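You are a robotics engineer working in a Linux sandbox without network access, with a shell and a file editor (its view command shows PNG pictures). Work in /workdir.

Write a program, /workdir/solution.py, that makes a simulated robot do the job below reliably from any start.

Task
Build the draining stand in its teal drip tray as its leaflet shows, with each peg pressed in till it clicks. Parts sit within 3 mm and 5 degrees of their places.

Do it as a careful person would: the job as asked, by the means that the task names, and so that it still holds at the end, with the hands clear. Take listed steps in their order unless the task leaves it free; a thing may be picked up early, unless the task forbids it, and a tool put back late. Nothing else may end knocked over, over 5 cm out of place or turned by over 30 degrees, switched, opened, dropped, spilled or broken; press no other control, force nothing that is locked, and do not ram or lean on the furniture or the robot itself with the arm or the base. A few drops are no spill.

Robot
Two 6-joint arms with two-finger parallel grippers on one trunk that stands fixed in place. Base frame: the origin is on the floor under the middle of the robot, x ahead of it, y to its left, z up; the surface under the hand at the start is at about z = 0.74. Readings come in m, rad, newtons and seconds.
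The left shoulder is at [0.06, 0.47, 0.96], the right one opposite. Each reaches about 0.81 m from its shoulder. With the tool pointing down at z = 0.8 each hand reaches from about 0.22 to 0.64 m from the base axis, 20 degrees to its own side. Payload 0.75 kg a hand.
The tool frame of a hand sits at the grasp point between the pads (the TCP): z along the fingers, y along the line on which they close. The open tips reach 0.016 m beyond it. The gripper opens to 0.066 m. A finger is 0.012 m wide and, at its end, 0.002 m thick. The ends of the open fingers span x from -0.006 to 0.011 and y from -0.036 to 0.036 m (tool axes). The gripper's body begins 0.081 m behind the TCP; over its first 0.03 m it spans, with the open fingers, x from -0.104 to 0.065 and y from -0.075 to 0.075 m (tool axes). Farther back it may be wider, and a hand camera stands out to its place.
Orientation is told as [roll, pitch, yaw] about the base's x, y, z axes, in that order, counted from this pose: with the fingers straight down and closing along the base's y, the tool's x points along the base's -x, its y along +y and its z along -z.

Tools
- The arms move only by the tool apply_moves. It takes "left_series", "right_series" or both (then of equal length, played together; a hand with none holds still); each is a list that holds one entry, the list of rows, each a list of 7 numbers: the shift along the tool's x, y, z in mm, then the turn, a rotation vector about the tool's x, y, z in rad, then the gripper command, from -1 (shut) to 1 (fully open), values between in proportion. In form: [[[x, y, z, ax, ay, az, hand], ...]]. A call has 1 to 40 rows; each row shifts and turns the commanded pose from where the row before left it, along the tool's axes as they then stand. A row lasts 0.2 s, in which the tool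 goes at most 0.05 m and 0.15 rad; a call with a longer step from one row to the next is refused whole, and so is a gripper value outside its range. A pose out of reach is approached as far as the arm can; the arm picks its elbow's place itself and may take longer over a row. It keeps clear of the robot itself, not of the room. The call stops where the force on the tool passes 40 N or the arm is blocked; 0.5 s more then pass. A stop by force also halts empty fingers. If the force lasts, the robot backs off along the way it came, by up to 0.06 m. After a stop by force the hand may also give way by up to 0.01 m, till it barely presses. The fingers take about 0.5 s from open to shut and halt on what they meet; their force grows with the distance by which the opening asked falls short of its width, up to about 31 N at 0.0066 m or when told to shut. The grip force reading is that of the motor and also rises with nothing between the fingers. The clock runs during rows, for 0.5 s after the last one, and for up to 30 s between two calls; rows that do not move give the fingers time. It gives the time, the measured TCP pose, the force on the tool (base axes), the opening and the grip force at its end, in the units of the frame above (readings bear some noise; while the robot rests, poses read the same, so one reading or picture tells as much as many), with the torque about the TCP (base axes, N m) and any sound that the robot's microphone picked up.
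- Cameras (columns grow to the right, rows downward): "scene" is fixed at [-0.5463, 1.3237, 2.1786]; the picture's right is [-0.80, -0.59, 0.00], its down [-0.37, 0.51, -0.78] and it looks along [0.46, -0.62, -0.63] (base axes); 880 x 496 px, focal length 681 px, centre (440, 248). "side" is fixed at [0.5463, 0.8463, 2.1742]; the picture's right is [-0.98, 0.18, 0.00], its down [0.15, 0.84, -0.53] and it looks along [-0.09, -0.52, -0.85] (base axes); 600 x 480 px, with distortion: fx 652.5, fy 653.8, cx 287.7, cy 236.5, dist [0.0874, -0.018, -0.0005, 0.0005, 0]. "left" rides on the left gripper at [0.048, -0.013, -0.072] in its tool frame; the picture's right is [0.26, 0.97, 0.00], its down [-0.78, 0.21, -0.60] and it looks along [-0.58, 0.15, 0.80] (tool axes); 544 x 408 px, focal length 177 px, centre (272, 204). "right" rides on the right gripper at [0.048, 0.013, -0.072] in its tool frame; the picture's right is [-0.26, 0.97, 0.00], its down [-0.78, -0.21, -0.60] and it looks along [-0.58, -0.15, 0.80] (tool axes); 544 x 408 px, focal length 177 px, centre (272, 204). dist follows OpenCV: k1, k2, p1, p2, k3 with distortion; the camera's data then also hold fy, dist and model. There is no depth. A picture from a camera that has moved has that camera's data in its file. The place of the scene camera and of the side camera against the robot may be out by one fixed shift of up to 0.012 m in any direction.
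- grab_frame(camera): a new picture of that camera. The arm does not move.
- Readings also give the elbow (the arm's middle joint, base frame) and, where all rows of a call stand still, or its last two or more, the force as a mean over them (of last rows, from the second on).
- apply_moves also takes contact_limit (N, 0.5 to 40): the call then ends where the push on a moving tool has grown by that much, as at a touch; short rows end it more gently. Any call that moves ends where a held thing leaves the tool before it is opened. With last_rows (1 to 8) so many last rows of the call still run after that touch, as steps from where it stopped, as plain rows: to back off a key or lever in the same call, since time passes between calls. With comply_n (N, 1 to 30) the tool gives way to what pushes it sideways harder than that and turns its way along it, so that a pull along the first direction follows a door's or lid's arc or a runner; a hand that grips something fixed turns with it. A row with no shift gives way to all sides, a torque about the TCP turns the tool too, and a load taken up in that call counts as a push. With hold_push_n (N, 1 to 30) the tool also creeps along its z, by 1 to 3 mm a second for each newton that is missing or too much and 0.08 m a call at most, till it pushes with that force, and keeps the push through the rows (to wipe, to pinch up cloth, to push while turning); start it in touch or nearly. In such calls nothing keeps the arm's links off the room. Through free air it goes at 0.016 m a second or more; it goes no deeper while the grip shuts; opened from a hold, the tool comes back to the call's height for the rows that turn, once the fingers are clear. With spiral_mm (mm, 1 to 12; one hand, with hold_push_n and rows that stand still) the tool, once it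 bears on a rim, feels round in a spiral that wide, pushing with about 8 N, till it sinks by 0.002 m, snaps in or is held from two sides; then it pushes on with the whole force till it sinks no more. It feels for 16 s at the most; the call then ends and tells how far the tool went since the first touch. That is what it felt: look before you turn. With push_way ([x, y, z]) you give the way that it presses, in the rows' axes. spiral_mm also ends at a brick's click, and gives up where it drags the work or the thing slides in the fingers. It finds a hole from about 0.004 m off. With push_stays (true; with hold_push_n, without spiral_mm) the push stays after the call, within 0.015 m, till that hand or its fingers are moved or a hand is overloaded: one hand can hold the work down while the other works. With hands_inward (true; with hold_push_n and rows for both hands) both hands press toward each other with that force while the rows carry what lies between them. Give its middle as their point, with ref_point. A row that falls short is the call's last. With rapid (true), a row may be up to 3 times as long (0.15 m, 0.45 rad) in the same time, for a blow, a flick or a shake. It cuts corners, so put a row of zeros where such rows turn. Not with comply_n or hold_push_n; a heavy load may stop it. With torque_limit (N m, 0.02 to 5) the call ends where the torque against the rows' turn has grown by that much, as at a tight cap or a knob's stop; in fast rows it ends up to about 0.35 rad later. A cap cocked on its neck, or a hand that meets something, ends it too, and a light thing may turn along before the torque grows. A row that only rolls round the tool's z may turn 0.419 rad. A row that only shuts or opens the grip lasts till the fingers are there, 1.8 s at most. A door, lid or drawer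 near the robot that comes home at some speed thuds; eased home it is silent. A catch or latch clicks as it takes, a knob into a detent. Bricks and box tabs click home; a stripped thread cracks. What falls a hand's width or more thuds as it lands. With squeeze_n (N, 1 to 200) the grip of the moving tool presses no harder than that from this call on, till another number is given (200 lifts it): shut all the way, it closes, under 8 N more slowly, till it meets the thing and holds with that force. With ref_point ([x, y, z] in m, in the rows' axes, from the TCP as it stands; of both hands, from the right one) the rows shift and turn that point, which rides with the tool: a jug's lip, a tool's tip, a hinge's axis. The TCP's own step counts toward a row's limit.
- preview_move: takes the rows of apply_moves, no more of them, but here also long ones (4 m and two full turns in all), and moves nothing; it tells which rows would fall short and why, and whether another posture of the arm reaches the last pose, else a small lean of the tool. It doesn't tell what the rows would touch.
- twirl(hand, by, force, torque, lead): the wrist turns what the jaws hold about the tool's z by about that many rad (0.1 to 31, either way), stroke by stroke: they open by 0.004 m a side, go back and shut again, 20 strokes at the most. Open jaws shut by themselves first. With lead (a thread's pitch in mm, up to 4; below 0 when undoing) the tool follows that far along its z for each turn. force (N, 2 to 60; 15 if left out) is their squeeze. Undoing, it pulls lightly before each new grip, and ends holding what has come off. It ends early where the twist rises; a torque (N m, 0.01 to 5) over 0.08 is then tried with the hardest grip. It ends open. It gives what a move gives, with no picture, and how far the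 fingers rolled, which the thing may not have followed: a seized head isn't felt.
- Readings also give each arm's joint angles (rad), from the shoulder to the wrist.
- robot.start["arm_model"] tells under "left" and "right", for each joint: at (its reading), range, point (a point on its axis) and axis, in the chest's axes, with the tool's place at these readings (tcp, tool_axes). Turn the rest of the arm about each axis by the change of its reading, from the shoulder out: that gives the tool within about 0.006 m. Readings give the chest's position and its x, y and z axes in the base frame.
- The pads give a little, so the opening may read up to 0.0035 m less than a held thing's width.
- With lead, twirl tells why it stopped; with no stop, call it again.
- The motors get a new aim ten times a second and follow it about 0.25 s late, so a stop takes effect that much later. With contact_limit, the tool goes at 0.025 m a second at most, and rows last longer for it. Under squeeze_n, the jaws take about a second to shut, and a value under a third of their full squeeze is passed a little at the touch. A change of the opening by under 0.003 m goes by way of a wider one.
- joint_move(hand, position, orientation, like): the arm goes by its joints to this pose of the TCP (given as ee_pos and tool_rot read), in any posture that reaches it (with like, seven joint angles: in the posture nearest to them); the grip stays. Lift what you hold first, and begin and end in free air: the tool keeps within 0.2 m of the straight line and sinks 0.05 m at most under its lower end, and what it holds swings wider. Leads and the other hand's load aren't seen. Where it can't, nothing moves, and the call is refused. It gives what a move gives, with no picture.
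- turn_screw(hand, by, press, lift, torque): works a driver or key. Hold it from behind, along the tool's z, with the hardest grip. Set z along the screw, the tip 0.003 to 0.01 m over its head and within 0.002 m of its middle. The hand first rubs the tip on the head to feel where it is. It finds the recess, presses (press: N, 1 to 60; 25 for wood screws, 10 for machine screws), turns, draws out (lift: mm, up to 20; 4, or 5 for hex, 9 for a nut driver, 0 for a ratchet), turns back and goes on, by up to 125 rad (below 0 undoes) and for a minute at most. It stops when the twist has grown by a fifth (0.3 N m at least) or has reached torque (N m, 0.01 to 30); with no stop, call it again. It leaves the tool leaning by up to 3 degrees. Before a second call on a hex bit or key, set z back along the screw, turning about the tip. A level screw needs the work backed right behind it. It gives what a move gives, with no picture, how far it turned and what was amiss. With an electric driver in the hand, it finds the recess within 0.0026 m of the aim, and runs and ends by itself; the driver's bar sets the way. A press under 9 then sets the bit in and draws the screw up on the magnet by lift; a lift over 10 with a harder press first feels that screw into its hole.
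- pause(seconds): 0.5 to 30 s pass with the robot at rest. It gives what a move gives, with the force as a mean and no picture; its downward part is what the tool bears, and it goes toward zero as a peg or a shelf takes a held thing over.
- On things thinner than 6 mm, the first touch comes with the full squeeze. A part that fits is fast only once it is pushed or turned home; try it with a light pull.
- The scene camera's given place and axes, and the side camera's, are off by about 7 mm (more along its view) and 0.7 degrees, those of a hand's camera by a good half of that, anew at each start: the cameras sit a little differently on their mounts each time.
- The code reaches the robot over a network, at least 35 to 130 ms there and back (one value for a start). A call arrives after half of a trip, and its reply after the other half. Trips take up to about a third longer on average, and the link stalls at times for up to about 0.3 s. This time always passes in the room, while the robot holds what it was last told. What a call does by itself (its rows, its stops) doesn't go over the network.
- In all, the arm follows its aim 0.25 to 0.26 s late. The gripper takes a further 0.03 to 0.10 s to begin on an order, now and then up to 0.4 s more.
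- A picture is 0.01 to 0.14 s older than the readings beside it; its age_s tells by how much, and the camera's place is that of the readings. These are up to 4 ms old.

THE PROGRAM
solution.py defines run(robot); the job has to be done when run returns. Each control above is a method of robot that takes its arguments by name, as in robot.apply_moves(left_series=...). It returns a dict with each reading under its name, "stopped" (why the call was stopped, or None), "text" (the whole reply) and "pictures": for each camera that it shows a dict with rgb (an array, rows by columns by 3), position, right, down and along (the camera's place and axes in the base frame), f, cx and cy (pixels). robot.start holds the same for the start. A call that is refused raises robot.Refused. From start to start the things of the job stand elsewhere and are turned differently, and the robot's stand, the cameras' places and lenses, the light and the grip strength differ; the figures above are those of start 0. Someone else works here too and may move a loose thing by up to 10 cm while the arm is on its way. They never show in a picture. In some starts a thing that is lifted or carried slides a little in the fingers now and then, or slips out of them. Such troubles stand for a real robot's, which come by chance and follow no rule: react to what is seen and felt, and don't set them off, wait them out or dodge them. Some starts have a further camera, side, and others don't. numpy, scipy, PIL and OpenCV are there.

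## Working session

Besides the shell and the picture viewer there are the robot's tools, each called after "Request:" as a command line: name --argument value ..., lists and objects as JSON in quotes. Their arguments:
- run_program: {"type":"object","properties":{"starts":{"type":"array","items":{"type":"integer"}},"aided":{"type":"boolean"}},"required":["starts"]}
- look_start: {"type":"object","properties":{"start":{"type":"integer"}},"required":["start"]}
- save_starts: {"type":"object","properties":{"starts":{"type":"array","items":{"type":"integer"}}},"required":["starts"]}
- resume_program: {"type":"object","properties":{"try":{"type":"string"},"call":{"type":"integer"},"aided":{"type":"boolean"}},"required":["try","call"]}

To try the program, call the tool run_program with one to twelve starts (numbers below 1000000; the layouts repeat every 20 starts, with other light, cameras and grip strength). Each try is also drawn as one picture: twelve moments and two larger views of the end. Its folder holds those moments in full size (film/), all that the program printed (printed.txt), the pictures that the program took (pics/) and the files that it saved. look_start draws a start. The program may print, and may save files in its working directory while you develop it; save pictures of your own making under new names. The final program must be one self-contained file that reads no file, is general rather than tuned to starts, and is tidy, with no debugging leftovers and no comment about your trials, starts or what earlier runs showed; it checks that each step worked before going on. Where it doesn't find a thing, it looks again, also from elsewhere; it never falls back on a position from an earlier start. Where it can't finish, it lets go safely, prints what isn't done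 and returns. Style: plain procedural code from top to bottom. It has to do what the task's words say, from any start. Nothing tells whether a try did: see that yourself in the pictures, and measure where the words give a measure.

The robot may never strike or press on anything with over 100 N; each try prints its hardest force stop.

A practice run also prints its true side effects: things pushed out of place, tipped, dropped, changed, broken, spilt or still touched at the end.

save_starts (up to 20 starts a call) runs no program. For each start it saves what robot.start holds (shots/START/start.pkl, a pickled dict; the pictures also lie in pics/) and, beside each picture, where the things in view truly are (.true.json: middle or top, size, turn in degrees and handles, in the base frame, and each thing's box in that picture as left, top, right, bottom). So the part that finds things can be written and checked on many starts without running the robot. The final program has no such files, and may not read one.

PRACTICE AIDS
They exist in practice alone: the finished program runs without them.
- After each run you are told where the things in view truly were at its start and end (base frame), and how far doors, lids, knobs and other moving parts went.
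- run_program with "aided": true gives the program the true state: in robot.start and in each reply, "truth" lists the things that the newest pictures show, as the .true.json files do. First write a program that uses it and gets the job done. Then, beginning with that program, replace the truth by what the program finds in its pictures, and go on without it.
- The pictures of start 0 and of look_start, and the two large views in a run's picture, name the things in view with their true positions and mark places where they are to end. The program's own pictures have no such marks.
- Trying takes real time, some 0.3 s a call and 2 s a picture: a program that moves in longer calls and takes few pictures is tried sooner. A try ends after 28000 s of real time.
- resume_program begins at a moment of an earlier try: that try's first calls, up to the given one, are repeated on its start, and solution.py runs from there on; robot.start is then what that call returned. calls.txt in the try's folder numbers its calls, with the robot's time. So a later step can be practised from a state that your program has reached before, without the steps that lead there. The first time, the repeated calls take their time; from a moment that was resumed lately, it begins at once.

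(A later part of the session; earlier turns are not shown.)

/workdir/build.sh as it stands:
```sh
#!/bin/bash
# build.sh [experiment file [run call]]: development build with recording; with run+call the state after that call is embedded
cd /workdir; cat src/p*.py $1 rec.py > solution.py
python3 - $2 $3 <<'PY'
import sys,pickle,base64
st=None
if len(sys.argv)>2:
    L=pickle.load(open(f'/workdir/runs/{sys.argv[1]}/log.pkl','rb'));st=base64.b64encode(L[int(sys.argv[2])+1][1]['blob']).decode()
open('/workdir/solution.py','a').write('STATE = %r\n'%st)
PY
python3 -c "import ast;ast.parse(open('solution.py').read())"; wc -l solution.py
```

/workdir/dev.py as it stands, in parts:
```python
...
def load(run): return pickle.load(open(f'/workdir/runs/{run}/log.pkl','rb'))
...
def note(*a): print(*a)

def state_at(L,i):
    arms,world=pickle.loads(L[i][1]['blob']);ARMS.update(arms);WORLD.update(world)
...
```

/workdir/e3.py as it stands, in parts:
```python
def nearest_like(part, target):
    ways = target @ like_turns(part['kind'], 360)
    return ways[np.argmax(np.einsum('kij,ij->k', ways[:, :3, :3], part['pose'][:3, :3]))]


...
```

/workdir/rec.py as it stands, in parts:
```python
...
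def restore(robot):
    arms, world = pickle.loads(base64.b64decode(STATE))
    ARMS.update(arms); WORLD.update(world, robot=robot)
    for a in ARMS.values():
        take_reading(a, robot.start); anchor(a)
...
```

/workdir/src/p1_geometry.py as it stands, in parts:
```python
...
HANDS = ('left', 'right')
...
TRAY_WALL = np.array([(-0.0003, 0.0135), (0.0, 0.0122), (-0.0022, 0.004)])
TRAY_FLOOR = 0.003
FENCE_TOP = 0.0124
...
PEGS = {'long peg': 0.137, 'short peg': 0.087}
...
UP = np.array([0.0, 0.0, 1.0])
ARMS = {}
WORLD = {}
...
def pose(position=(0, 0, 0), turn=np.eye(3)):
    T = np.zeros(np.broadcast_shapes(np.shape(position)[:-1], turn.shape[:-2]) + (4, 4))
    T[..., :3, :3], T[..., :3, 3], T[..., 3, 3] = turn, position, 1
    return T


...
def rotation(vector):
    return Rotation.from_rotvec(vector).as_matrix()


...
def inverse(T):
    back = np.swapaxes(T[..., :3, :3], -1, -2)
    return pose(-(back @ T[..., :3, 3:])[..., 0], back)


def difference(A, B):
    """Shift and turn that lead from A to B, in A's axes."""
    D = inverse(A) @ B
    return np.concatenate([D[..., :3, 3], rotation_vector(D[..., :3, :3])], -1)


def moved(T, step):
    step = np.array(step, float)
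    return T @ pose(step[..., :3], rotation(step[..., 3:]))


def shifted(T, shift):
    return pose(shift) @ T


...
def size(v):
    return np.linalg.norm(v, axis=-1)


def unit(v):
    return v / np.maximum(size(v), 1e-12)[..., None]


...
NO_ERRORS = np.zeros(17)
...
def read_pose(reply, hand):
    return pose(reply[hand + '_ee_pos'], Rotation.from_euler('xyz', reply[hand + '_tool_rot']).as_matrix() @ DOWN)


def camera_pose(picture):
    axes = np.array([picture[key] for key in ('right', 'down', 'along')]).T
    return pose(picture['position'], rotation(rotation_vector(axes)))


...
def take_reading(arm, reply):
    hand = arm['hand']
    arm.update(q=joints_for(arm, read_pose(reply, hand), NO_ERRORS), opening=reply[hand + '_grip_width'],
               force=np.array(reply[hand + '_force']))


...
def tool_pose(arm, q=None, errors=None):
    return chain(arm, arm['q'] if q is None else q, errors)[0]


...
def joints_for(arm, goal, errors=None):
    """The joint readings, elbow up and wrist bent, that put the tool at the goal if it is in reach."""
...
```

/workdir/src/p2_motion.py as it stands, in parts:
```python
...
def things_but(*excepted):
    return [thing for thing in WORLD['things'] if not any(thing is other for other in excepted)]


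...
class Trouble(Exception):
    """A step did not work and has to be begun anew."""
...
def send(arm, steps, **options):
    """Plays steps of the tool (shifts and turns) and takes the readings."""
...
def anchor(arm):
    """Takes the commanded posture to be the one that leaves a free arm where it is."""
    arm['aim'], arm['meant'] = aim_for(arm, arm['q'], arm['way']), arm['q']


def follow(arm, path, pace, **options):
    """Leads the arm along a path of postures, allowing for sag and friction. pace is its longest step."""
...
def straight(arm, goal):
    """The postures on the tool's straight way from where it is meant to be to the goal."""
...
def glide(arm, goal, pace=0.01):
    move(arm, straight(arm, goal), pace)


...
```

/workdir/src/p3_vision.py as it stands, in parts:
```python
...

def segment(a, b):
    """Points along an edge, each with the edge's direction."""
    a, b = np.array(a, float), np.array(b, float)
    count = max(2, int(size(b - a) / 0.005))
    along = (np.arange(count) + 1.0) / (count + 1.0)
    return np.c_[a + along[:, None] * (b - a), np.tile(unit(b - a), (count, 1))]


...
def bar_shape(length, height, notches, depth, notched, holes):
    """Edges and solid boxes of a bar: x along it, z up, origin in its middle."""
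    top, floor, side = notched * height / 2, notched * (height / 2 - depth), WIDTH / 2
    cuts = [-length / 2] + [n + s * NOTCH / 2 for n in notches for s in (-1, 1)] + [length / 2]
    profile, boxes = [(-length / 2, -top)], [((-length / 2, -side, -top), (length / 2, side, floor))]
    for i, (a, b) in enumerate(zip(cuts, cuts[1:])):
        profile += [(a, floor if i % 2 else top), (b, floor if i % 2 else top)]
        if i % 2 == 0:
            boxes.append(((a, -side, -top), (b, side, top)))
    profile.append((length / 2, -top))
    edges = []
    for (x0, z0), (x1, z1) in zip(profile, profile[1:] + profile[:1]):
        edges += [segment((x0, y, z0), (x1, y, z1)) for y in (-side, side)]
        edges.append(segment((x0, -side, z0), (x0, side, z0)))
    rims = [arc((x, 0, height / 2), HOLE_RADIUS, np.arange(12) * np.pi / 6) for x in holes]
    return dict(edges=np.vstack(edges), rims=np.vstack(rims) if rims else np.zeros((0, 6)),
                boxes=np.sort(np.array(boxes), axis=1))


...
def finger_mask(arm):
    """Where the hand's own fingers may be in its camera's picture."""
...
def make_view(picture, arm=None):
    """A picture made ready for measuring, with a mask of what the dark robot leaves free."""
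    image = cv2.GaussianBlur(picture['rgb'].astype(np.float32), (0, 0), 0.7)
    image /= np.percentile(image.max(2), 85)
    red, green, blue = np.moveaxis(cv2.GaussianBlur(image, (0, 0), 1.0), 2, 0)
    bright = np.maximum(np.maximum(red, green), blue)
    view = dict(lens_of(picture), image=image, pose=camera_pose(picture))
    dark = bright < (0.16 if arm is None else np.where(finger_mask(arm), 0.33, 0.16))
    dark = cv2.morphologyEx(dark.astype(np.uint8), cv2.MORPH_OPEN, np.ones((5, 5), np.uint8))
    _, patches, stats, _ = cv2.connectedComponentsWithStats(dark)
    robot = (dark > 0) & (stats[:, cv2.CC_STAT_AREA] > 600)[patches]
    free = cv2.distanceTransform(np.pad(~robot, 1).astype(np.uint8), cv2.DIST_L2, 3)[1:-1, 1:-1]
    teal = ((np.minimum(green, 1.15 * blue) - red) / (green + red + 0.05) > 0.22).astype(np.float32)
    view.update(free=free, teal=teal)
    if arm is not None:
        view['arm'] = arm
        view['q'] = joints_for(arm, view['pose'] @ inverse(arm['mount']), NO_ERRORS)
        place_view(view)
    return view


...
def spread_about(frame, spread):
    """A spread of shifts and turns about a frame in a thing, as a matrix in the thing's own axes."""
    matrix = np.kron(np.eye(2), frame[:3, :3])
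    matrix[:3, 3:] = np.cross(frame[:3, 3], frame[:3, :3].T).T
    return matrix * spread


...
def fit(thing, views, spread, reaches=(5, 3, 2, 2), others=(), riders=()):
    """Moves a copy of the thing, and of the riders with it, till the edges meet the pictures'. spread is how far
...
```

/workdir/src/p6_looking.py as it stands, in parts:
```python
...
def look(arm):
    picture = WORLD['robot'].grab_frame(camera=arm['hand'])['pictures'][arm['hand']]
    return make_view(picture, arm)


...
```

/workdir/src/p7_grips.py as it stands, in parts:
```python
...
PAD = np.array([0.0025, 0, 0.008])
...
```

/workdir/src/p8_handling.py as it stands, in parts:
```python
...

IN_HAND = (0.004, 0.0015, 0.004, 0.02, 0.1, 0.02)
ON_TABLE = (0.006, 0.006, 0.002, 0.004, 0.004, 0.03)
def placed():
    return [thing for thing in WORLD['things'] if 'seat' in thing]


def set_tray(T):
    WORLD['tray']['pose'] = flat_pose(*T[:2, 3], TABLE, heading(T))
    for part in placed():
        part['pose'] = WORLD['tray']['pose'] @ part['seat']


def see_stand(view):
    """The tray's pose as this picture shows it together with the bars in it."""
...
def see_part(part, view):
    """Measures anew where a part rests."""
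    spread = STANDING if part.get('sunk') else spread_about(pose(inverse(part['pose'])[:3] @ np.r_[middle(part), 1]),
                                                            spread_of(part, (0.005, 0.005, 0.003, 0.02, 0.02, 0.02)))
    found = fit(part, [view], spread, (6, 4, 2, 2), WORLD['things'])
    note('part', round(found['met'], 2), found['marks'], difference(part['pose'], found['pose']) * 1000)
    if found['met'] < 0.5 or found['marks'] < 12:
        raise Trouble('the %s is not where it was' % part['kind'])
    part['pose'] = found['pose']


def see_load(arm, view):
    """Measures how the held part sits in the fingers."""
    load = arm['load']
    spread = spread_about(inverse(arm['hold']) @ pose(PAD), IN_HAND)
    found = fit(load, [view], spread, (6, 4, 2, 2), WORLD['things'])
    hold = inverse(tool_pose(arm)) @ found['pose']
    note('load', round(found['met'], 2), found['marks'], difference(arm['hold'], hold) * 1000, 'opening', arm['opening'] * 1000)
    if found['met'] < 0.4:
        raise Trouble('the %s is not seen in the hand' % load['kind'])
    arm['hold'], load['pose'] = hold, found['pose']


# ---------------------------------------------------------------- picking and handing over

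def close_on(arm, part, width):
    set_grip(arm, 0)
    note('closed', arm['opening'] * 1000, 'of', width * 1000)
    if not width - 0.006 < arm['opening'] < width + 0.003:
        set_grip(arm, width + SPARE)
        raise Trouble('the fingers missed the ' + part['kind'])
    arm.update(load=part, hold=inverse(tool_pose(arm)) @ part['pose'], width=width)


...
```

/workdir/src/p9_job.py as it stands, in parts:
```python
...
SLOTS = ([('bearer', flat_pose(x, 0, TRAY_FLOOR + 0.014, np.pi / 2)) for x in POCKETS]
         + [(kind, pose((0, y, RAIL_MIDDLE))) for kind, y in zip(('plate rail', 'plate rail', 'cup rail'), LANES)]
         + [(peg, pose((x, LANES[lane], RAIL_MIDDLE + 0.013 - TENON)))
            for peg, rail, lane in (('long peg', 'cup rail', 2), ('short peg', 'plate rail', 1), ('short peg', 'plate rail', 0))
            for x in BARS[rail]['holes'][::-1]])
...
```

View /workdir/v/a.png

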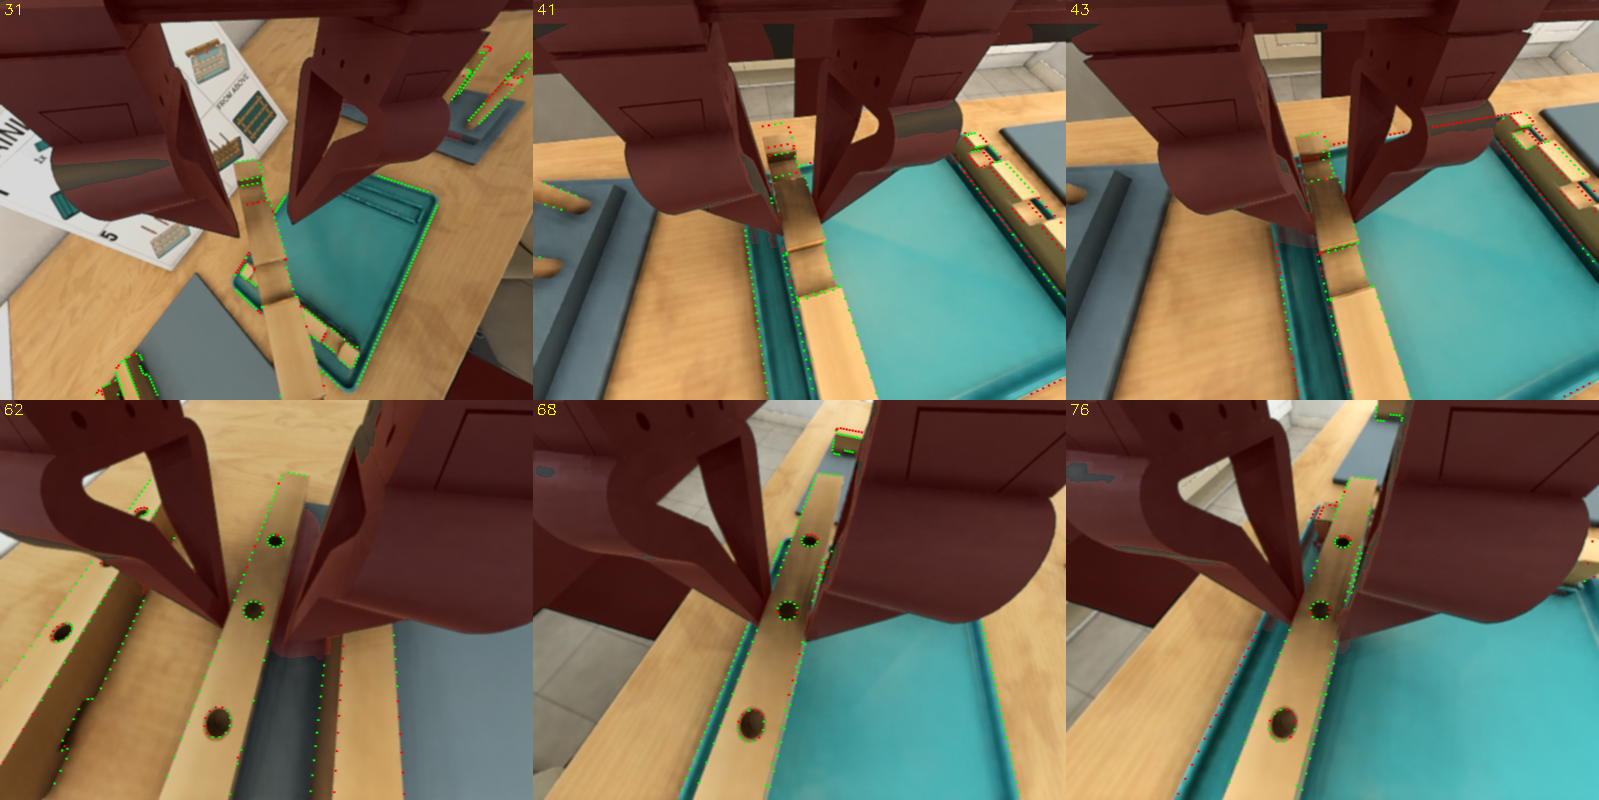

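```bash
cd /workdir; cat > jm.py <<'EOF'
from dev import *
L=load(sys.argv[1]);a,b=int(sys.argv[2]),int(sys.argv[3]);prev={}
np.set_printoptions(formatter={'float':lambda x:'%6.1f'%x})
for i in range(1,b+1):
    n,k,r=L[i]
    if n!='apply_moves': continue
    h='left' if 'left_series' in k else 'right';state_at(L,i);arm=ARMS[h];q0=arm['q'];take_reading(arm,r)
    flip=''.join('F' if h in prev and prev[h][j]!=arm['way'][j] else '.' for j in range(6));prev[h]=arm['way']
    if i>=a: print(i,h[0],'%2d'%len(k[h+'_series'][0]),'step',np.clip((arm['meant']-q0)*1000,-999,999),flip,'miss*way',(arm['q']-arm['meant'])*1000*np.where(arm['way']==0,1,arm['way']),'q',' '.join('%.2f'%x for x in arm['q'][[1,2,4]]))
EOF
python3 jm.py 013_start0 1 80
```

```text
2 l  6 step [  -5.9   34.2   21.7    8.9  -42.0   -1.4] ...... miss*way [   3.2   -0.4   11.7    3.7   -0.9    5.3] q -0.52 0.92 1.22
4 l  4 step [   4.3   22.2  -12.4   -4.4  -19.6    5.6] F.FF.F miss*way [   3.7   -1.1    3.6    5.8    0.8   12.8] q -0.50 0.90 1.19
6 l  4 step [  -4.4   10.8    5.7    7.9  -12.0  -14.7] F.FF.F miss*way [   1.5    4.0    1.1   -1.5   -3.5    2.0] q -0.48 0.91 1.19
8 l  4 step [   4.2    6.3    8.6   -4.1  -28.1    5.3] F..F.F miss*way [  -1.1    1.7   -4.2   -4.1   -6.3   -0.7] q -0.47 0.91 1.16
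10 l  4 step [   0.3    8.8    5.2   -3.3  -18.9    1.5] ...... miss*way [   0.6   -7.6    2.9    0.2   -4.5    0.5] q -0.47 0.92 1.15
12 l  4 step [   0.0    0.0    0.0    0.0    0.0    0.0] ...... miss*way [  -0.7    0.3   -1.6   -0.9   -4.4   -1.9] q -0.47 0.92 1.15
13 l  9 step [  -0.4  -79.3  -24.7   -1.0  104.0    2.2] FFF.F. miss*way [   3.1    3.7   -9.6   -1.5  -16.5    2.2] q -0.55 0.90 1.24
15 l  4 step [   0.0    0.0    0.0    0.0    0.0    0.0] ...... miss*way [   0.0   -0.4   12.4    0.7   11.2    0.5] q -0.55 0.89 1.25
16 l 28 step [ 133.9 -291.0  578.0  311.0 -536.5  999.0] F.FFF. miss*way [   2.5   -0.8   -0.7    4.3   -7.3   -7.6] q -0.84 1.47 0.72
18 l  6 step [  -4.3   52.5    9.9   31.6  -64.3  -37.1] FF...F miss*way [   1.9    0.7    0.0   -8.7   -3.7   -0.6] q -0.79 1.48 0.66
20 l  6 step [  -0.3   56.0    1.9   51.1  -53.6  -50.5] ...... miss*way [   0.4   -1.0    4.9    4.5    9.7    2.4] q -0.74 1.48 0.60
22 l  4 step [   0.0    0.0    0.0    0.0    0.0    0.0] ...... miss*way [   1.7    1.5    0.4   11.3   -0.2   11.4] q -0.73 1.49 0.60
23 l  8 step [  -0.5 -104.3  -14.3  -62.3  109.6   76.9] .FFFFF miss*way [   0.2   -4.6    3.4    1.8    5.1    4.9] q -0.83 1.47 0.72
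25 r  4 step [   0.8    0.1    0.3   -1.0   -0.3    3.0] ...... miss*way [  -1.0   -0.3   -0.2   -0.9   -2.1    3.2] q -1.79 1.92 1.44
26 l 10 step [-337.3 -109.7 -194.7  175.2  399.5  354.5] ...F.. miss*way [   0.1   -2.1    0.4   -3.5   -3.1   -0.7] q -0.94 1.27 1.11
28 r 15 step [ 652.8  999.0 -999.0  171.2 -137.2  999.0] .FFFFF miss*way [  -8.3   13.1   30.3   -5.5  -20.2    6.1] q -0.72 0.65 1.33
30 r  6 step [  12.1   12.3   74.3   23.8 -104.9  -26.2] ..F..F miss*way [  -1.4    1.1    3.7    4.1    2.4    7.4] q -0.71 0.73 1.22
32 r  6 step [   1.9   52.7  -23.1   18.2  -21.5   -2.0] ..F... miss*way [   3.8   -8.7   -7.8   -7.9    9.2   -1.0] q -0.66 0.72 1.19
34 r  4 step [   0.0    0.0    0.0    0.0    0.0    0.0] ...... miss*way [  -0.4    2.6    2.8    2.4   -1.1    1.4] q -0.66 0.71 1.19
35 l  4 step [  -0.3    3.5    5.0    0.8   -3.1   -0.9] ...... miss*way [   0.6    3.8    5.9    2.4    6.0    1.0] q -0.95 1.27 1.12
36 l  9 step [ -50.3  -69.7  -39.2  -18.5  118.5   14.2] ...F.. miss*way [  -0.4    8.9   -4.9   -4.6   -5.0    1.0] q -1.03 1.23 1.23
37 l 32 step [ 999.0 -761.8  689.6 -523.8  229.3 -999.0] F.F..F miss*way [  -9.6    3.5   -3.6   -6.0    6.5   16.8] q -1.79 1.92 1.47
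39 r 40 step [   0.1 -200.5  791.3 -438.3 -388.1 -999.0] .FFF.. miss*way [   1.4   -0.7   -3.1  -15.5   -1.1  -28.8] q -0.86 1.50 0.80
40 r  2 step [  -1.4   -0.7    3.1  -15.5   -1.1  -28.8] ...... miss*way [   1.6    0.4    1.5  -11.5   -1.9    9.9] q -0.86 1.50 0.80
42 r  5 step [   6.1   29.1   33.4  -56.6  -87.2   75.1] .F...F miss*way [  -2.2    4.4   -6.4   -7.7   -5.2    4.6] q -0.82 1.53 0.72
44 r  6 step [ -18.4   24.7  -39.6  100.5   60.7 -106.6] F.FFFF miss*way [  -1.5   -0.9   -3.5   -5.8   -4.1    1.3] q -0.80 1.49 0.78
46 r  4 step [ -12.1   17.7  -10.7    6.8  -15.1  -30.5] ....F. miss*way [  -1.2    1.4    4.6    1.4   -9.0   -5.2] q -0.78 1.48 0.77
48 r  4 step [  -0.9   15.5    6.9   -6.0  -28.4    0.5] ..FF.. miss*way [   1.5   -2.2    4.0   -3.4    7.6    8.3] q -0.77 1.49 0.73
50 r  4 step [   7.5   17.9    0.8  -19.8   -7.2   25.4] F....F miss*way [  -2.6   -8.9    0.3    1.1   -0.0    4.0] q -0.76 1.49 0.73
52 r  4 step [   0.0    0.0    0.0    0.0    0.0    0.0] ...... miss*way [   0.5   -0.6    0.2    5.0    3.3    2.3] q -0.76 1.49 0.72
53 r  9 step [   0.1 -102.4  -19.0   22.1  119.5  -30.9] .FFFFF miss*way [   5.7  -10.4   -0.1   -5.2   -4.7   -3.5] q -0.85 1.47 0.84
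55 r 28 step [-646.0 -933.7  446.6  174.1  601.5  999.0] F.F..F miss*way [   5.6   -5.8   -6.8   -1.4    4.6   -2.3] q -1.78 1.91 1.44
56 l  4 step [  -5.2    5.9   -9.2    3.3    1.9   -0.5] ...... miss*way [   5.3    6.2    8.9    1.9    2.1    2.5] q -1.80 1.93 1.47
57 l 11 step [ -97.9  999.0 -607.1  -96.7 -262.8  -29.8] FFF.F. miss*way [   1.3    0.8   -0.9   -0.3    1.2    0.2] q -0.77 1.32 1.20
59 l  6 step [  -0.1   41.5   17.2    2.6  -62.4    2.6] ..FF.. miss*way [   0.9   -0.4    2.2   -1.6   -0.4    4.9] q -0.73 1.34 1.14
61 l  6 step [  -3.3   59.9  -15.7    9.5  -29.0   -5.2] ..F... miss*way [  -1.0   -4.8   -2.1    1.0    3.1   -1.3] q -0.67 1.33 1.11
63 l  4 step [   0.0    0.0    0.0    0.0    0.0    0.0] ...... miss*way [   1.5   -0.7   -1.2    3.0    4.0    1.7] q -0.68 1.33 1.11
64 l  8 step [  -0.2  -94.4  -19.5    3.8  113.6   -9.5] .F..F. miss*way [  -0.6   -7.2   -0.0   -1.3   -2.2   -2.6] q -0.76 1.31 1.22
66 l  9 step [-200.5  -71.6 -207.6  277.1  262.7 -748.2] ...... miss*way [   3.6    1.3    2.9   -0.2    4.6   -0.6] q -0.84 1.10 1.49
67 l 16 step [-566.5  316.4 -285.5 -215.1 -385.4 -999.0] .F.FF. miss*way [  -0.1    0.8   -4.4   -0.9   -0.9   -4.6] q -0.52 0.82 1.10
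69 l  6 step [  21.0   46.2  -23.1  -55.3   13.7   32.1] F...FF miss*way [   4.0   -6.5   -9.2   -5.1   -9.3    1.4] q -0.48 0.80 1.11
71 l  5 step [  -3.2   28.4  -10.6  -10.5  -10.4    1.6] F...F. miss*way [   3.5    2.4    5.2    0.4   -2.0    0.5] q -0.45 0.79 1.10
73 l  4 step [   4.4    9.6    0.5   -3.5   -8.0    0.7] F..... miss*way [   2.0    2.8   11.2    4.7   -5.9    3.4] q -0.44 0.78 1.09
75 l  5 step [  -5.9   27.7  -20.4    8.1    0.7  -10.4] F..F.F miss*way [  -1.5   -3.8  -11.5   -1.9    7.5    5.7] q -0.41 0.77 1.09
77 l  4 step [   2.1   22.4  -36.0    2.2   31.7    4.2] F...FF miss*way [  -2.5   -1.7    3.0    3.1    3.8   -1.2] q -0.39 0.73 1.12
79 l  4 step [   0.0    0.0    0.0    0.0    0.0    0.0] ...... miss*way [  -0.6    1.8    5.0    1.5    1.2   -1.5] q -0.39 0.72 1.12
80 l  9 step [  -0.4  -69.0  -37.6    3.1  106.4   -8.1] FF...F miss*way [   1.0   -9.2   10.3    3.8    7.0    5.0] q -0.45 0.68 1.24
```

```bash
cd /workdir; cat > jm2.py <<'EOF'
from dev import *
L=load(sys.argv[1]);a,b=int(sys.argv[2]),int(sys.argv[3]);prev={}
np.set_printoptions(formatter={'float':lambda x:'%6.1f'%x})
state_at(L,1)
for i in range(0,b+1):
    n,k,r=L[i];o=''
    for h in HANDS:
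        if h+'_ee_pos' in r: q=joints_for(ARMS[h],read_pose(r,h),NO_ERRORS)
        elif h in r.get('pictures',{}): q=joints_for(ARMS[h],camera_pose(r['pictures'][h])@inverse(ARMS[h]['mount']),NO_ERRORS)
        else: continue
        if h in prev and not (h+'_series' in k and np.abs(np.array(k[h+'_series'])[...,:6]).max()>0): o+=' %s %s'%(h[0],(q-prev[h])*1000)
        prev[h]=q
    if i>=a: print(i,n[:5],[h[0] for h in HANDS if h+'_series' in k],r.get('time_s'),o)
print(L[1][2].keys())
EOF
python3 jm2.py 013_start0 10 42
```

```text
10 apply ['l'] 238.1  r [   0.0    0.0    0.0    0.0    0.0    0.0]
11 grab_ [] None  l [   0.2    0.3    0.2    1.3   -2.0   -1.0]
12 apply ['l'] 240.8  l [  -0.9   -0.1   -1.7   -0.5    6.4   -0.9] r [   0.0    0.0    0.0    0.0    0.0    0.0]
13 apply ['l'] 243.1  r [   0.0    0.0    0.0    0.0    0.0    0.0]
14 grab_ [] None  l [   0.7    1.0   -1.7    0.2   -0.6    0.4]
15 apply ['l'] 245.2  l [  -0.8   -0.6  -10.7   -0.9   11.8    0.1] r [  -0.8   -0.0    0.0    1.0   -0.0   -3.0]
16 apply ['l'] 251.4  r [   0.0    0.0    0.0    0.0    0.0    0.0]
17 grab_ [] None  l [  -1.8    2.2   -2.6   -2.6    2.0   -0.4]
18 apply ['l'] 253.3  r [   0.0    0.0    0.0    0.0    0.0    0.0]
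19 grab_ [] None  l [  -0.3    1.4   -3.0   -7.6    1.2    6.0]
20 apply ['l'] 255.2  r [   0.0   -0.0   -0.3   -0.0    0.3    0.0]
21 grab_ [] None  l [  -1.0    2.6   -3.9   -5.2    2.3    3.5]
22 apply ['l'] 256.9  l [  -0.7   -1.1    4.3   16.5   -2.1  -14.9] r [   0.0    0.0    0.0    0.0    0.0    0.0]
23 apply ['l'] 259.1  r [   0.0    0.0    0.0    0.0    0.0    0.0]
24 grab_ [] None  l [  -2.0    1.4   -1.8   -1.4    1.5   -1.5]
25 apply ['r'] 261.1  l [   1.3   -3.6    1.7    1.8   -1.8    2.9] r [  -0.2    0.4    0.0   -0.1   -2.4   -0.2]
26 apply ['l'] 263.7  r [   0.1   -0.3    0.3    0.0    0.1    0.1]
27 grab_ [] None  l [  -1.1    1.4   -2.6   -3.0    2.1    1.0]
28 apply ['r'] 267.5  l [   1.0   -4.2    1.7    2.6   -3.4    0.2]
29 grab_ [] None  r [  -0.8   -1.9    2.9    0.8   -1.2   -1.0]
30 apply ['r'] 269.4  l [  -0.6   -0.3   -1.3   -0.4    1.7    0.4]
31 grab_ [] None  r [  -0.3   -1.2    1.3   -0.3    0.4   -0.0]
32 apply ['r'] 271.3  l [   0.3    0.6   -2.9    0.1    1.6    0.0]
33 grab_ [] None  r [  -0.4    0.1   -0.2    0.5    0.5   -0.8]
34 apply ['r'] 273.0  l [   0.7   -1.0    0.2   -0.1    1.3   -0.7] r [   0.0    2.5   -2.7    1.9    0.6   -0.6]
35 apply ['l'] 274.6  l [  -0.9   -0.3   -0.9    3.2    2.9    0.1] r [   0.4    3.7   -2.2   -0.9    0.1    1.3]
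36 apply ['l'] 277.1  r [   0.4    0.4   -0.6   -0.2    0.2    0.5]
37 apply ['l'] 284.1  r [   0.9    1.6   -1.3    0.4   -0.1   -1.2]
38 grab_ [] None  r [  -0.4   -0.5   -0.8   -0.2    1.9    0.9]
39 apply ['r'] 293.3  l [   3.5   -2.4    5.2   -1.3   -1.0    1.7]
40 apply ['r'] 294.2  l [  -0.1   -0.3    0.3   -0.0    0.1   -0.1]
41 grab_ [] None  r [   1.0   -0.9    2.4   -1.5   -0.0    2.3]
42 apply ['r'] 296.1  l [  -0.0   -0.3    0.6   -0.0   -0.3   -1.0]
dict_keys(['stopped', 'text', 'taken', 'pictures'])
```

```bash
cd /workdir; python3 - <<'EOF'
p='src/p3_vision.py';s=open(p).read()
s=s.replace("""    dark = bright < (0.16 if arm is None else np.where(finger_mask(arm), 0.33, 0.16))
""","""    grey = np.minimum(np.minimum(red, green), blue) > 0.75 * bright
    dark = bright < (0.16 if arm is None else np.where(finger_mask(arm), np.where(grey, 0.55, 0.33), 0.16))
""")
s=s.replace("def segment(a, b):","def segment(a, b, spacing=0.005):").replace("int(size(b - a) / 0.005))","int(size(b - a) / spacing))")
s=s.replace("edges.append(segment((x0, -side, z0), (x0, side, z0)))","edges.append(segment((x0, -side, z0), (x0, side, z0), 0.003))")
open(p,'w').write(s)
p='src/p1_geometry.py';s=open(p).read()
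s=s.replace("TRAY_FLOOR = 0.003","TRAY_FLOOR = 0.0045")
open(p,'w').write(s)
p='src/p8_handling.py';s=open(p).read()
a=s.index("def see_load");b=s.index("# ---------------------------------------------------------------- picking and")
s=s[:a]+'''def see_load(arm, view):
    """Measures how the held part sits in the fingers, where it may have slid or swung."""
    load, tool = arm['load'], tool_pose(arm, view['q'])
    pads = tool @ pose(PAD)
    fits = []
    for step in SLIDES:
        guess = dict(load, pose=moved(pads, step) @ pose(-PAD) @ arm['hold'])
        spread = spread_about(inverse(guess['pose']) @ pads, IN_HAND)
        fits.append(fit(guess, [view], spread, (4, 2, 2), things_but(load)))
    found = max(fits, key=lambda each: each['met'] + 0.04 * (each is fits[0]))
    hold = inverse(tool) @ found['pose']
    note('load', [round(f['met'], 2) for f in fits], found['marks'], difference(arm['hold'], hold) * 1000)
    if found['met'] < 0.4:
        raise Trouble('the %s is not seen in the hand' % load['kind'])
    arm['hold'], load['pose'] = hold, found['pose']


'''+s[b:]
s=s.replace("IN_HAND = (0.004, 0.0015, 0.004, 0.02, 0.1, 0.02)","IN_HAND = (0.002, 0.0007, 0.002, 0.004, 0.03, 0.006)\nSLIDES = np.vstack([np.zeros(6)] + [side * np.diag((0.004, 0, 0.004, 0, 0.07, 0))[::2] for side in (1, -1)])")
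s=s.replace("(0.005, 0.005, 0.003, 0.02, 0.02, 0.02)","(0.005, 0.005, 0.002, 0.004, 0.006, 0.02)")
s=s.replace("""    arm.update(load=part, hold=inverse(tool_pose(arm)) @ part['pose'], width=width)
""","""    arm.update(load=part, hold=squared(part, inverse(tool_pose(arm)) @ part['pose']), width=width)
""")
s=s.replace("def close_on(",'''def squared(part, hold):
    """The hold once the pads have drawn the part to their middle and lie flat on it."""
    if part['kind'] in PEGS:
        across = unit(np.cross(hold[:3, 2], np.cross((0, 1, 0), hold[:3, 2])))
    else:
        across = max(hold[:3, :3].T, key=lambda axis: abs(axis[1]))
    hold = pose(PAD, rotation(np.cross(across, (0, np.sign(across[1]), 0)))) @ pose(-PAD) @ hold
    return shifted(hold, (0, -hold[1, 3], 0))


def close_on(''')
open(p,'w').write(s)
EOF
cat > e4.py <<'EOF'


def run(robot):
    restore(robot)
    for p in placed(): p['seat'] = SLOTS[p['slot']][1] @ pose(turn=(inverse(SLOTS[p['slot']][1]) @ p['seat'])[:3, :3].round())
    set_tray(WORLD['tray']['pose'])
    arm = ARMS['left']; part = arm['load']; seat = SLOTS[2][1]
    view = look(arm); see_load(arm, view)
    target = nearest_like(part, see_stand(view) @ seat)
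    rng = np.random.default_rng(0)
    for k in range(24):
        off = rng.uniform(-1, 1, 3) * (0.0035, 0.0035, 0.015) * (k > 1)
        T = moved(target, (off[0], off[1], 0, 0, 0, off[2]))
        d = lambda: difference(target, tool_pose(arm) @ arm['hold']) * 1000
        for rise in (0.03, 0.0175):
            glide(arm, shifted(T, rise * UP) @ inverse(arm['hold']))
        a = d(); f0 = arm['force']
        follow(arm, straight(arm, shifted(tool_pose(arm), -0.022 * UP)), 0.003)
        note('TRIAL', a, '->', d(), 'dF', arm['force'] - f0)
        follow(arm, straight(arm, shifted(tool_pose(arm, arm['meant']), 0.03 * UP)), 0.01); anchor(arm)
    see_load(arm, look(arm))
EOF
./build.sh e4.py 013_start0 71; head -3 runs/013_start0/calls.txt; tail -2 runs/013_start0/calls.txt
```

```text
1491 solution.py
1 2.6 s apply_moves
2 6.2 s apply_moves
3 6.3 s grab_frame
177 346.8 s apply_moves
178 346.9 s grab_frame
```

Request:
resume_program --try "013_start0" --call 168

```text
start 0: the program ran to its end; ended at 524 s after 98 calls; force stops 0; side effects: drain rail0 is still touched; picture: runs/014_start0/film.png
truly, at the start (base frame, m): drip tray middle [0.436, -0.051, 0.747], turned -86.0 degrees; cross bearer middle [0.56, 0.228, 0.762], turned -18.0 degrees; cross bearer middle [0.534, 0.152, 0.762], turned 177.0 degrees; plate rail middle [0.46, 0.355, 0.761], turned 0.0 degrees; plate rail middle [0.516, 0.453, 0.753], turned 7.0 degrees; cup rail middle [0.46, 0.305, 0.761], turned 0.0 degrees; short peg middle [0.358, -0.33, 0.793], turned -97.0 degrees; short peg middle [0.352, -0.375, 0.793], turned -97.0 degrees; short peg middle [0.405, -0.335, 0.793], turned -97.0 degrees; short peg middle [0.4, -0.381, 0.793], turned -97.0 degrees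; short peg middle [0.453, -0.341, 0.793], turned -97.0 degrees; short peg middle [0.448, -0.386, 0.793], turned -97.0 degrees; short peg middle [0.501, -0.346, 0.793], turned -97.0 degrees; short peg middle [0.495, -0.392, 0.793], turned -97.0 degrees; long peg middle [0.548, -0.352, 0.818], turned -97.0 degrees; long peg middle [0.543, -0.398, 0.818], turned -97.0 degrees
truly, at the end (base frame, m): drip tray middle [0.437, -0.052, 0.747], turned -86.0 degrees; cross bearer middle [0.429, 0.052, 0.759], turned 4.0 degrees; cross bearer middle [0.446, -0.157, 0.759], turned 5.0 degrees; plate rail middle [0.371, -0.057, 0.795], turned 95.0 degrees; plate rail middle [0.516, 0.453, 0.753], turned 7.0 degrees; cup rail middle [0.46, 0.305, 0.761], turned 0.0 degrees; short peg middle [0.358, -0.33, 0.793], turned -97.0 degrees; short peg middle [0.352, -0.375, 0.793], turned -97.0 degrees; short peg middle [0.405, -0.335, 0.793], turned -97.0 degrees; short peg middle [0.4, -0.381, 0.793], turned -97.0 degrees; short peg middle [0.453, -0.341, 0.793], turned -97.0 degrees; short peg middle [0.448, -0.386, 0.793], turned -97.0 degrees; short peg middle [0.501, -0.346, 0.793], turned -97.0 degrees; short peg middle [0.495, -0.392, 0.793], turned -97.0 degrees; long peg middle [0.548, -0.352, 0.818], turned -97.0 degrees; long peg middle [0.543, -0.398, 0.818], turned -97.0 degrees
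6] dF [-1.6  0.6  4.8]
[8] TRIAL [ 0.6 -1.1 18.7 -2.9 -3.7 -3.4] -> [-2.7 -2.5  5.8 -5.   8.3 -2. ] dF [-1.3  1.8  7.4]
[12] TRIAL [ 2.5  2.7 16.   7.3 -8.5  6. ] -> [-8.5  1.5 15.  -6.7 27.4  6.4] dF [ 5.3 -8.8 10.5]
[16] TRIAL [  2.5   2.9  19.2   3.4   3.1 -23.4] -> [  0.4   2.2   6.6   0.4  11.1 -22.8] dF [-2.2  3.5  8.6]
[20] TRIAL [ 1.2 -3.1 19.6 -2.9  6.3  6.6] -> [-0.5 -2.4  3.7 -1.  13.3  7.4] dF [-6.   8.   6.5]
[24] TRIAL [-2.1  2.1 18.4  2.1  0.4 -3.2] -> [-3.6  0.1  6.5  5.7 13.3 -3.7] dF [-1.1  4.   9.6]
[28] TRIAL [  0.3  -0.8  15.5  -2.4  -7.8 -18.5] -> [ -2.7  -1.9  10.3  -7.3   6.2 -17.7] dF [-4.5  9.3 13.2]
[32] TRIAL [-0.7  1.1 16.5  7.5 -5.4 10. ] -> [-2.2 -1.3 -1.7  2.3  1.4 10.8] dF [ 4.7 -6.7  4.5]
[36] TRIAL [ 1.7 -2.3 19.4 -6.3  0.4 18.2] -> [-0.8 -3.4  4.9 -9.4  8.4 20.8] dF [-1.5  1.4  7.4]
[40] TRIAL [ 1.9  3.2 20.   0.1  1.4 -2.8] -> [ -6.3   2.9  14.4 -12.9  34.3  -4.4] dF [-5.2  3.5 10.5]
[44] TRIAL [  2.6  -0.1  16.8  -0.4   0.2 -13.8] -> [ -4.4  -0.    8.2  -8.2  22.2 -14.3] dF [-2.8  2.7  8.1]
[48] TRIAL [ 0.1  0.  19.3 -1.9 -0.6 -2.6] -> [-1.5 -0.5  2.5 -6.9  4.3 -1.7] dF [ 6.7 -8.1  6.7]
[52] TRIAL [-0.5  4.2 18.1  2.8 -7.4 11.7] -> [-2.5  2.9  7.3 -2.3  3.5 14.6] dF [-2.   1.7  8.2]
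[56] TRIAL [-3.   0.8 18.8  4.9 -0.7 -8.7] -> [ -3.    0.3   5.8  -0.2   3.3 -10.8] dF [ 7.6 -8.1  9.9]
[60] TRIAL [  2.4   1.6  18.6  -0.3  -2.8 -13.8] -> [ -1.5   0.6   4.9  -7.2  10.2 -13.6] dF [-2.6  3.8  7.6]
[64] TRIAL [ 1.6 -0.2 13.6  4.  -6.7 -3.5] -> [-3.4 -1.4  5.3 -7.  15.3 -1.6] dF [ 0.1 -1.7  9.2]
[68] TRIAL [-1.7  1.8 16.3  0.7 -5.4 11. ] -> [-3.2  1.2  7.2  2.6  1.6 13.8] dF [-3.4  6.2 11.2]
[72] TRIAL [ -2.4   4.8  18.1   1.9  -2.7 -16.2] -> [ -3.6   3.9   7.3  -1.1   3.3 -15.6] dF [-4.3  8.2  9.9]
[76] TRIAL [-0.7  0.  16.7  6.  -8.6 -5.8] -> [-3.3 -0.5  6.5 -0.1  1.3 -6.8] dF [-1.1  1.  10.7]
[80] TRIAL [  1.6  -0.3  19.1  -3.3   3.2 -14.3] -> [ -3.1   0.1   8.4  -7.3  17.2 -16.5] dF [-5.8  9.1  9.7]
[84] TRIAL [ -0.   -0.9  15.5   3.7  -3.7 -10.5] -> [ -2.7  -1.5   7.1  -2.3   3.2 -15.5] dF [-7.1  9.1 13.1]
[88] TRIAL [ 1.6 -0.3 17.3  5.2 -0.5  9.3] -> [-2.5 -0.8  3.1 -3.  13.3  0.7] dF [-0.6 -1.2  5.2]
[92] TRIAL [ -2.1   2.7  19.7   0.9  -1.7 -14. ] -> [ -6.7   1.5   9.3 -10.   17.3 -14.1] dF [ 1.2 -4.   6.4]
[96] TRIAL [-2.7  3.2 17.5 -0.3 -1.4 10.2] -> [-4.   2.4  7.3 -2.4  6.5 12.6] dF [-4.1  5.6 11.6]
[98] load [0.88, 0.61, 0.79, 0.88, 0.88, 0.89, 0.82] 112 [ 0.9 -0.2  2.3 -3.3 -1.2 -1.7]
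cpu 2 calls 100 pictures 2
```

```bash
cd /workdir; cat > e5.py <<'EOF'


def run(robot):
    restore(robot)
    np.set_printoptions(formatter={'float': lambda x: '%6.1f' % x})
    arm = ARMS['left']
    glide(arm, shifted(tool_pose(arm), 0.02 * UP))
    q0 = arm['q']
    def show(tag): note(tag, (arm['q'] - q0) * 1000)
    def pause(s): take_reading(arm, robot.pause(seconds=s))
    for k in range(4): send(arm, np.zeros((1, 6))); show('z1')
    for k in range(3): pause(0.5); show('p.5')
    for k in range(3): send(arm, np.zeros((8, 6))); show('z8')
    pause(5); show('p5')
    for n, tail in ((4, 0), (4, 5), (12, 1)):
        for k in range(3):
            for s in (1, -1):
                st = np.zeros((n + tail, 6)); st[:n, 2] = s * 0.012 / n
                send(arm, st); a = arm['q']; pause(0.5); b = arm['q']; send(arm, np.zeros((2, 6)))
                note(n, tail, s, (a - q0) * 1000, (b - a) * 1000, (arm['q'] - b) * 1000)
    for k in range(12):
        send(arm, [(0, 0, 0.001, 0, 0, 0), np.zeros(6)]); show('1mm')
EOF
./build.sh e5.py 013_start0 71
```

```text
1492 solution.py
```

Request:
resume_program --try "013_start0" --call 168

```text
start 0: the program ran to its end; ended at 447 s after 78 calls; force stops 0; side effects: drain rail0 is still touched; picture: runs/015_start0/film.png
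truly, at the start (base frame, m): drip tray middle [0.436, -0.051, 0.747], turned -86.0 degrees; cross bearer middle [0.56, 0.228, 0.762], turned -18.0 degrees; cross bearer middle [0.534, 0.152, 0.762], turned 177.0 degrees; plate rail middle [0.46, 0.355, 0.761], turned 0.0 degrees; plate rail middle [0.516, 0.453, 0.753], turned 7.0 degrees; cup rail middle [0.46, 0.305, 0.761], turned 0.0 degrees; short peg middle [0.358, -0.33, 0.793], turned -97.0 degrees; short peg middle [0.352, -0.375, 0.793], turned -97.0 degrees; short peg middle [0.405, -0.335, 0.793], turned -97.0 degrees; short peg middle [0.4, -0.381, 0.793], turned -97.0 degrees; short peg middle [0.453, -0.341, 0.793], turned -97.0 degrees; short peg middle [0.448, -0.386, 0.793], turned -97.0 degrees; short peg middle [0.501, -0.346, 0.793], turned -97.0 degrees; short peg middle [0.495, -0.392, 0.793], turned -97.0 degrees; long peg middle [0.548, -0.352, 0.818], turned -97.0 degrees; long peg middle [0.543, -0.398, 0.818], turned -97.0 degrees
truly, at the end (base frame, m): drip tray middle [0.436, -0.051, 0.747], turned -86.0 degrees; cross bearer middle [0.427, 0.054, 0.759], turned 4.0 degrees; cross bearer middle [0.444, -0.155, 0.759], turned 4.0 degrees; plate rail middle [0.375, -0.059, 0.804], turned 94.0 degrees; plate rail middle [0.516, 0.453, 0.753], turned 7.0 degrees; cup rail middle [0.46, 0.305, 0.761], turned 0.0 degrees; short peg middle [0.358, -0.33, 0.793], turned -97.0 degrees; short peg middle [0.352, -0.375, 0.793], turned -97.0 degrees; short peg middle [0.405, -0.335, 0.793], turned -97.0 degrees; short peg middle [0.4, -0.381, 0.793], turned -97.0 degrees; short peg middle [0.453, -0.341, 0.793], turned -97.0 degrees; short peg middle [0.448, -0.386, 0.793], turned -97.0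 degrees; short peg middle [0.501, -0.346, 0.793], turned -97.0 degrees; short peg middle [0.495, -0.392, 0.793], turned -97.0 degrees; long peg middle [0.548, -0.352, 0.818], turned -97.0 degrees; long peg middle [0.543, -0.398, 0.818], turned -97.0 degrees
   1.3   -4.6   -1.5] [  -0.1   -0.8    1.1   -0.0   -0.4   -0.0] [  -0.1   -0.8    1.1   -0.0   -0.4   -0.0]
[33] 4 5 1 [  -2.5   -8.1  -10.2    1.0  -14.4   -1.5] [  -0.9   -0.6    1.5    2.0   -2.0   -1.7] [   0.0    0.0    0.0    0.0    0.0    0.0]
[36] 4 5 -1 [  -3.1   -8.9   -9.4    2.5   -2.5   -2.5] [  -0.2   -0.1   -0.4    0.2    2.7   -0.3] [   0.1    0.2   -1.5    0.0    1.3   -0.0]
[39] 4 5 1 [  -3.6   -7.9  -12.8    3.2  -13.2   -3.7] [  -0.1    0.4   -0.7    0.0    0.3   -0.1] [  -0.1    0.5   -0.6    0.0    0.1   -0.1]
[42] 4 5 -1 [  -4.0   -8.9  -10.6    2.3   -0.0   -3.4] [   0.1   -0.0   -0.7   -0.0    0.7    0.1] [  -0.1    0.1   -0.9    0.0    0.8   -0.2]
[45] 4 5 1 [  -3.5   -8.3  -12.7    2.3  -18.2   -3.4] [  -0.1    0.0    0.7    0.0   -0.7   -0.1] [   0.1   -0.1    0.9   -0.0   -0.8    0.2]
[48] 4 5 -1 [  -3.6   -9.3   -9.4    2.3   -6.5   -3.0] [  -0.1   -0.4    0.4    0.0   -0.0   -0.2] [  -0.2    1.1   -2.3    1.2    3.0   -0.8]
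[51] 12 1 1 [  -4.2   -7.1  -10.5    3.5  -11.8   -4.1] [  -0.2    0.9   -1.4    0.0    0.5   -0.2] [   0.1   -1.3    2.7   -0.2   -3.7    0.2]
[54] 12 1 -1 [  -4.0   -7.9  -10.0    2.3   -1.6   -3.3] [   0.1   -0.0   -0.7   -0.0    0.7    0.1] [   0.0   -0.3   -0.2    0.0    0.4   -0.0]
[57] 12 1 1 [  -4.1   -6.8  -13.7    3.5  -11.2   -4.3] [   0.1    0.6   -1.2    0.0    0.6    0.0] [  -0.1    0.4   -0.7    0.0    0.4   -0.1]
[60] 12 1 -1 [  -4.5   -7.1  -12.8    3.5    2.1   -4.4] [   0.1    0.4   -1.4    0.0    1.0   -0.0] [   0.0   -0.3   -0.2    0.0    0.4   -0.0]
[63] 12 1 1 [  -4.6   -8.0  -13.4    3.7  -16.1   -5.0] [   0.0    0.3    0.2   -0.0   -0.4    0.0] [  -0.1    0.0    0.7    0.0   -0.7   -0.1]
[66] 12 1 -1 [  -4.1   -6.2  -13.2    2.7   -1.5   -3.6] [   0.0   -0.3   -0.2    0.0    0.4   -0.0] [   0.1   -0.5    0.6   -0.0   -0.1    0.1]
[67] 1mm [  -4.0   -7.1  -12.8    2.7   -0.9   -3.6]
[68] 1mm [  -3.8   -6.4  -14.6    2.7    0.1   -3.4]
[69] 1mm [  -4.3   -6.2  -15.2    2.8    0.6   -4.0]
[70] 1mm [  -4.7   -8.5  -11.3    3.6   -3.9   -4.7]
[71] 1mm [  -4.7   -7.6  -13.3    3.7   -2.7   -4.8]
[72] 1mm [  -4.6   -7.5  -13.9    3.6   -2.2   -4.7]
[73] 1mm [  -4.6   -8.6  -12.0    2.9   -6.1   -4.4]
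[74] 1mm [  -4.6   -7.4  -14.7    3.8   -7.3   -4.9]
[75] 1mm [  -4.6   -7.4  -14.7    3.8   -7.3   -4.9]
[76] 1mm [  -4.4   -8.1  -13.2    3.5  -10.3   -4.7]
[77] 1mm [  -4.1   -8.6  -12.1    2.4  -12.7   -3.9]
[78] 1mm [  -4.6   -9.0  -10.6    3.4  -14.4   -4.7]
cpu 0 calls 80 pictures 0
```

```bash
cd /workdir; head -24 runs/015_start0/printed.txt
```

```text
[2] z1 [  -0.0    0.4   -2.2    0.1    1.8   -0.2]
[3] z1 [  -0.1   -1.5    0.7   -0.1   -1.4   -0.1]
[4] z1 [  -0.2   -0.9   -1.5   -0.1    0.2   -0.3]
[5] z1 [  -0.3   -0.8   -2.4   -0.0    0.9   -0.5]
[6] p.5 [  -0.5   -1.7   -2.3    0.4    0.4   -0.9]
[7] p.5 [  -0.2   -1.2   -5.8    0.5    3.3   -0.9]
[8] p.5 [  -0.7   -3.3   -2.8    1.3   -0.3   -1.7]
[9] z8 [  -0.9   -4.9   -2.7   -0.5   -0.1   -2.2]
[10] z8 [  -0.4   -5.2   -4.0   -1.3    0.7   -0.5]
[11] z8 [  -1.1   -5.2   -6.8    0.8    2.5   -2.2]
[12] p5 [  -1.5   -8.4   -6.1   -0.5    1.0   -1.3]
[15] 4 0 1 [  -1.2   -6.8   -9.9    0.3  -11.1   -0.8] [   0.3   -0.5    1.1   -1.2   -2.4    0.8] [  -0.1    0.4   -0.7    0.0    0.3   -0.1]
[18] 4 0 -1 [  -1.8   -7.9   -8.1    1.4   -0.7   -2.5] [   0.1   -0.0   -0.7   -0.0    0.7    0.1] [  -0.1    0.1   -0.9    0.0    0.8   -0.2]
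[21] 4 0 1 [  -1.5   -6.8  -11.0    1.2  -15.0   -2.6] [  -0.1    0.5   -0.6    0.0    0.1   -0.1] [  -0.1    0.5   -0.6    0.0    0.1   -0.1]
[24] 4 0 -1 [  -2.9   -7.2  -10.2    3.5   -0.4   -4.6] [   0.2   -1.4    2.2   -1.2   -2.5    0.7] [   0.0   -0.1   -0.1    0.0    0.2   -0.0]
[27] 4 0 1 [  -2.3   -6.4  -14.1    1.6  -11.5   -1.7] [  -0.1    0.5   -0.6    0.0    0.1   -0.1] [   0.0    0.0    0.0    0.0    0.0    0.0]
[30] 4 0 -1 [  -2.5   -7.2  -10.7    1.3   -4.6   -1.5] [  -0.1   -0.8    1.1   -0.0   -0.4   -0.0] [  -0.1   -0.8    1.1   -0.0   -0.4   -0.0]
[33] 4 5 1 [  -2.5   -8.1  -10.2    1.0  -14.4   -1.5] [  -0.9   -0.6    1.5    2.0   -2.0   -1.7] [   0.0    0.0    0.0    0.0    0.0    0.0]
[36] 4 5 -1 [  -3.1   -8.9   -9.4    2.5   -2.5   -2.5] [  -0.2   -0.1   -0.4    0.2    2.7   -0.3] [   0.1    0.2   -1.5    0.0    1.3   -0.0]
[39] 4 5 1 [  -3.6   -7.9  -12.8    3.2  -13.2   -3.7] [  -0.1    0.4   -0.7    0.0    0.3   -0.1] [  -0.1    0.5   -0.6    0.0    0.1   -0.1]
[42] 4 5 -1 [  -4.0   -8.9  -10.6    2.3   -0.0   -3.4] [   0.1   -0.0   -0.7   -0.0    0.7    0.1] [  -0.1    0.1   -0.9    0.0    0.8   -0.2]
[45] 4 5 1 [  -3.5   -8.3  -12.7    2.3  -18.2   -3.4] [  -0.1    0.0    0.7    0.0   -0.7   -0.1] [   0.1   -0.1    0.9   -0.0   -0.8    0.2]
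[48] 4 5 -1 [  -3.6   -9.3   -9.4    2.3   -6.5   -3.0] [  -0.1   -0.4    0.4    0.0   -0.0   -0.2] [  -0.2    1.1   -2.3    1.2    3.0   -0.8]
[51] 12 1 1 [  -4.2   -7.1  -10.5    3.5  -11.8   -4.1] [  -0.2    0.9   -1.4    0.0    0.5   -0.2] [   0.1   -1.3    2.7   -0.2   -3.7    0.2]
```

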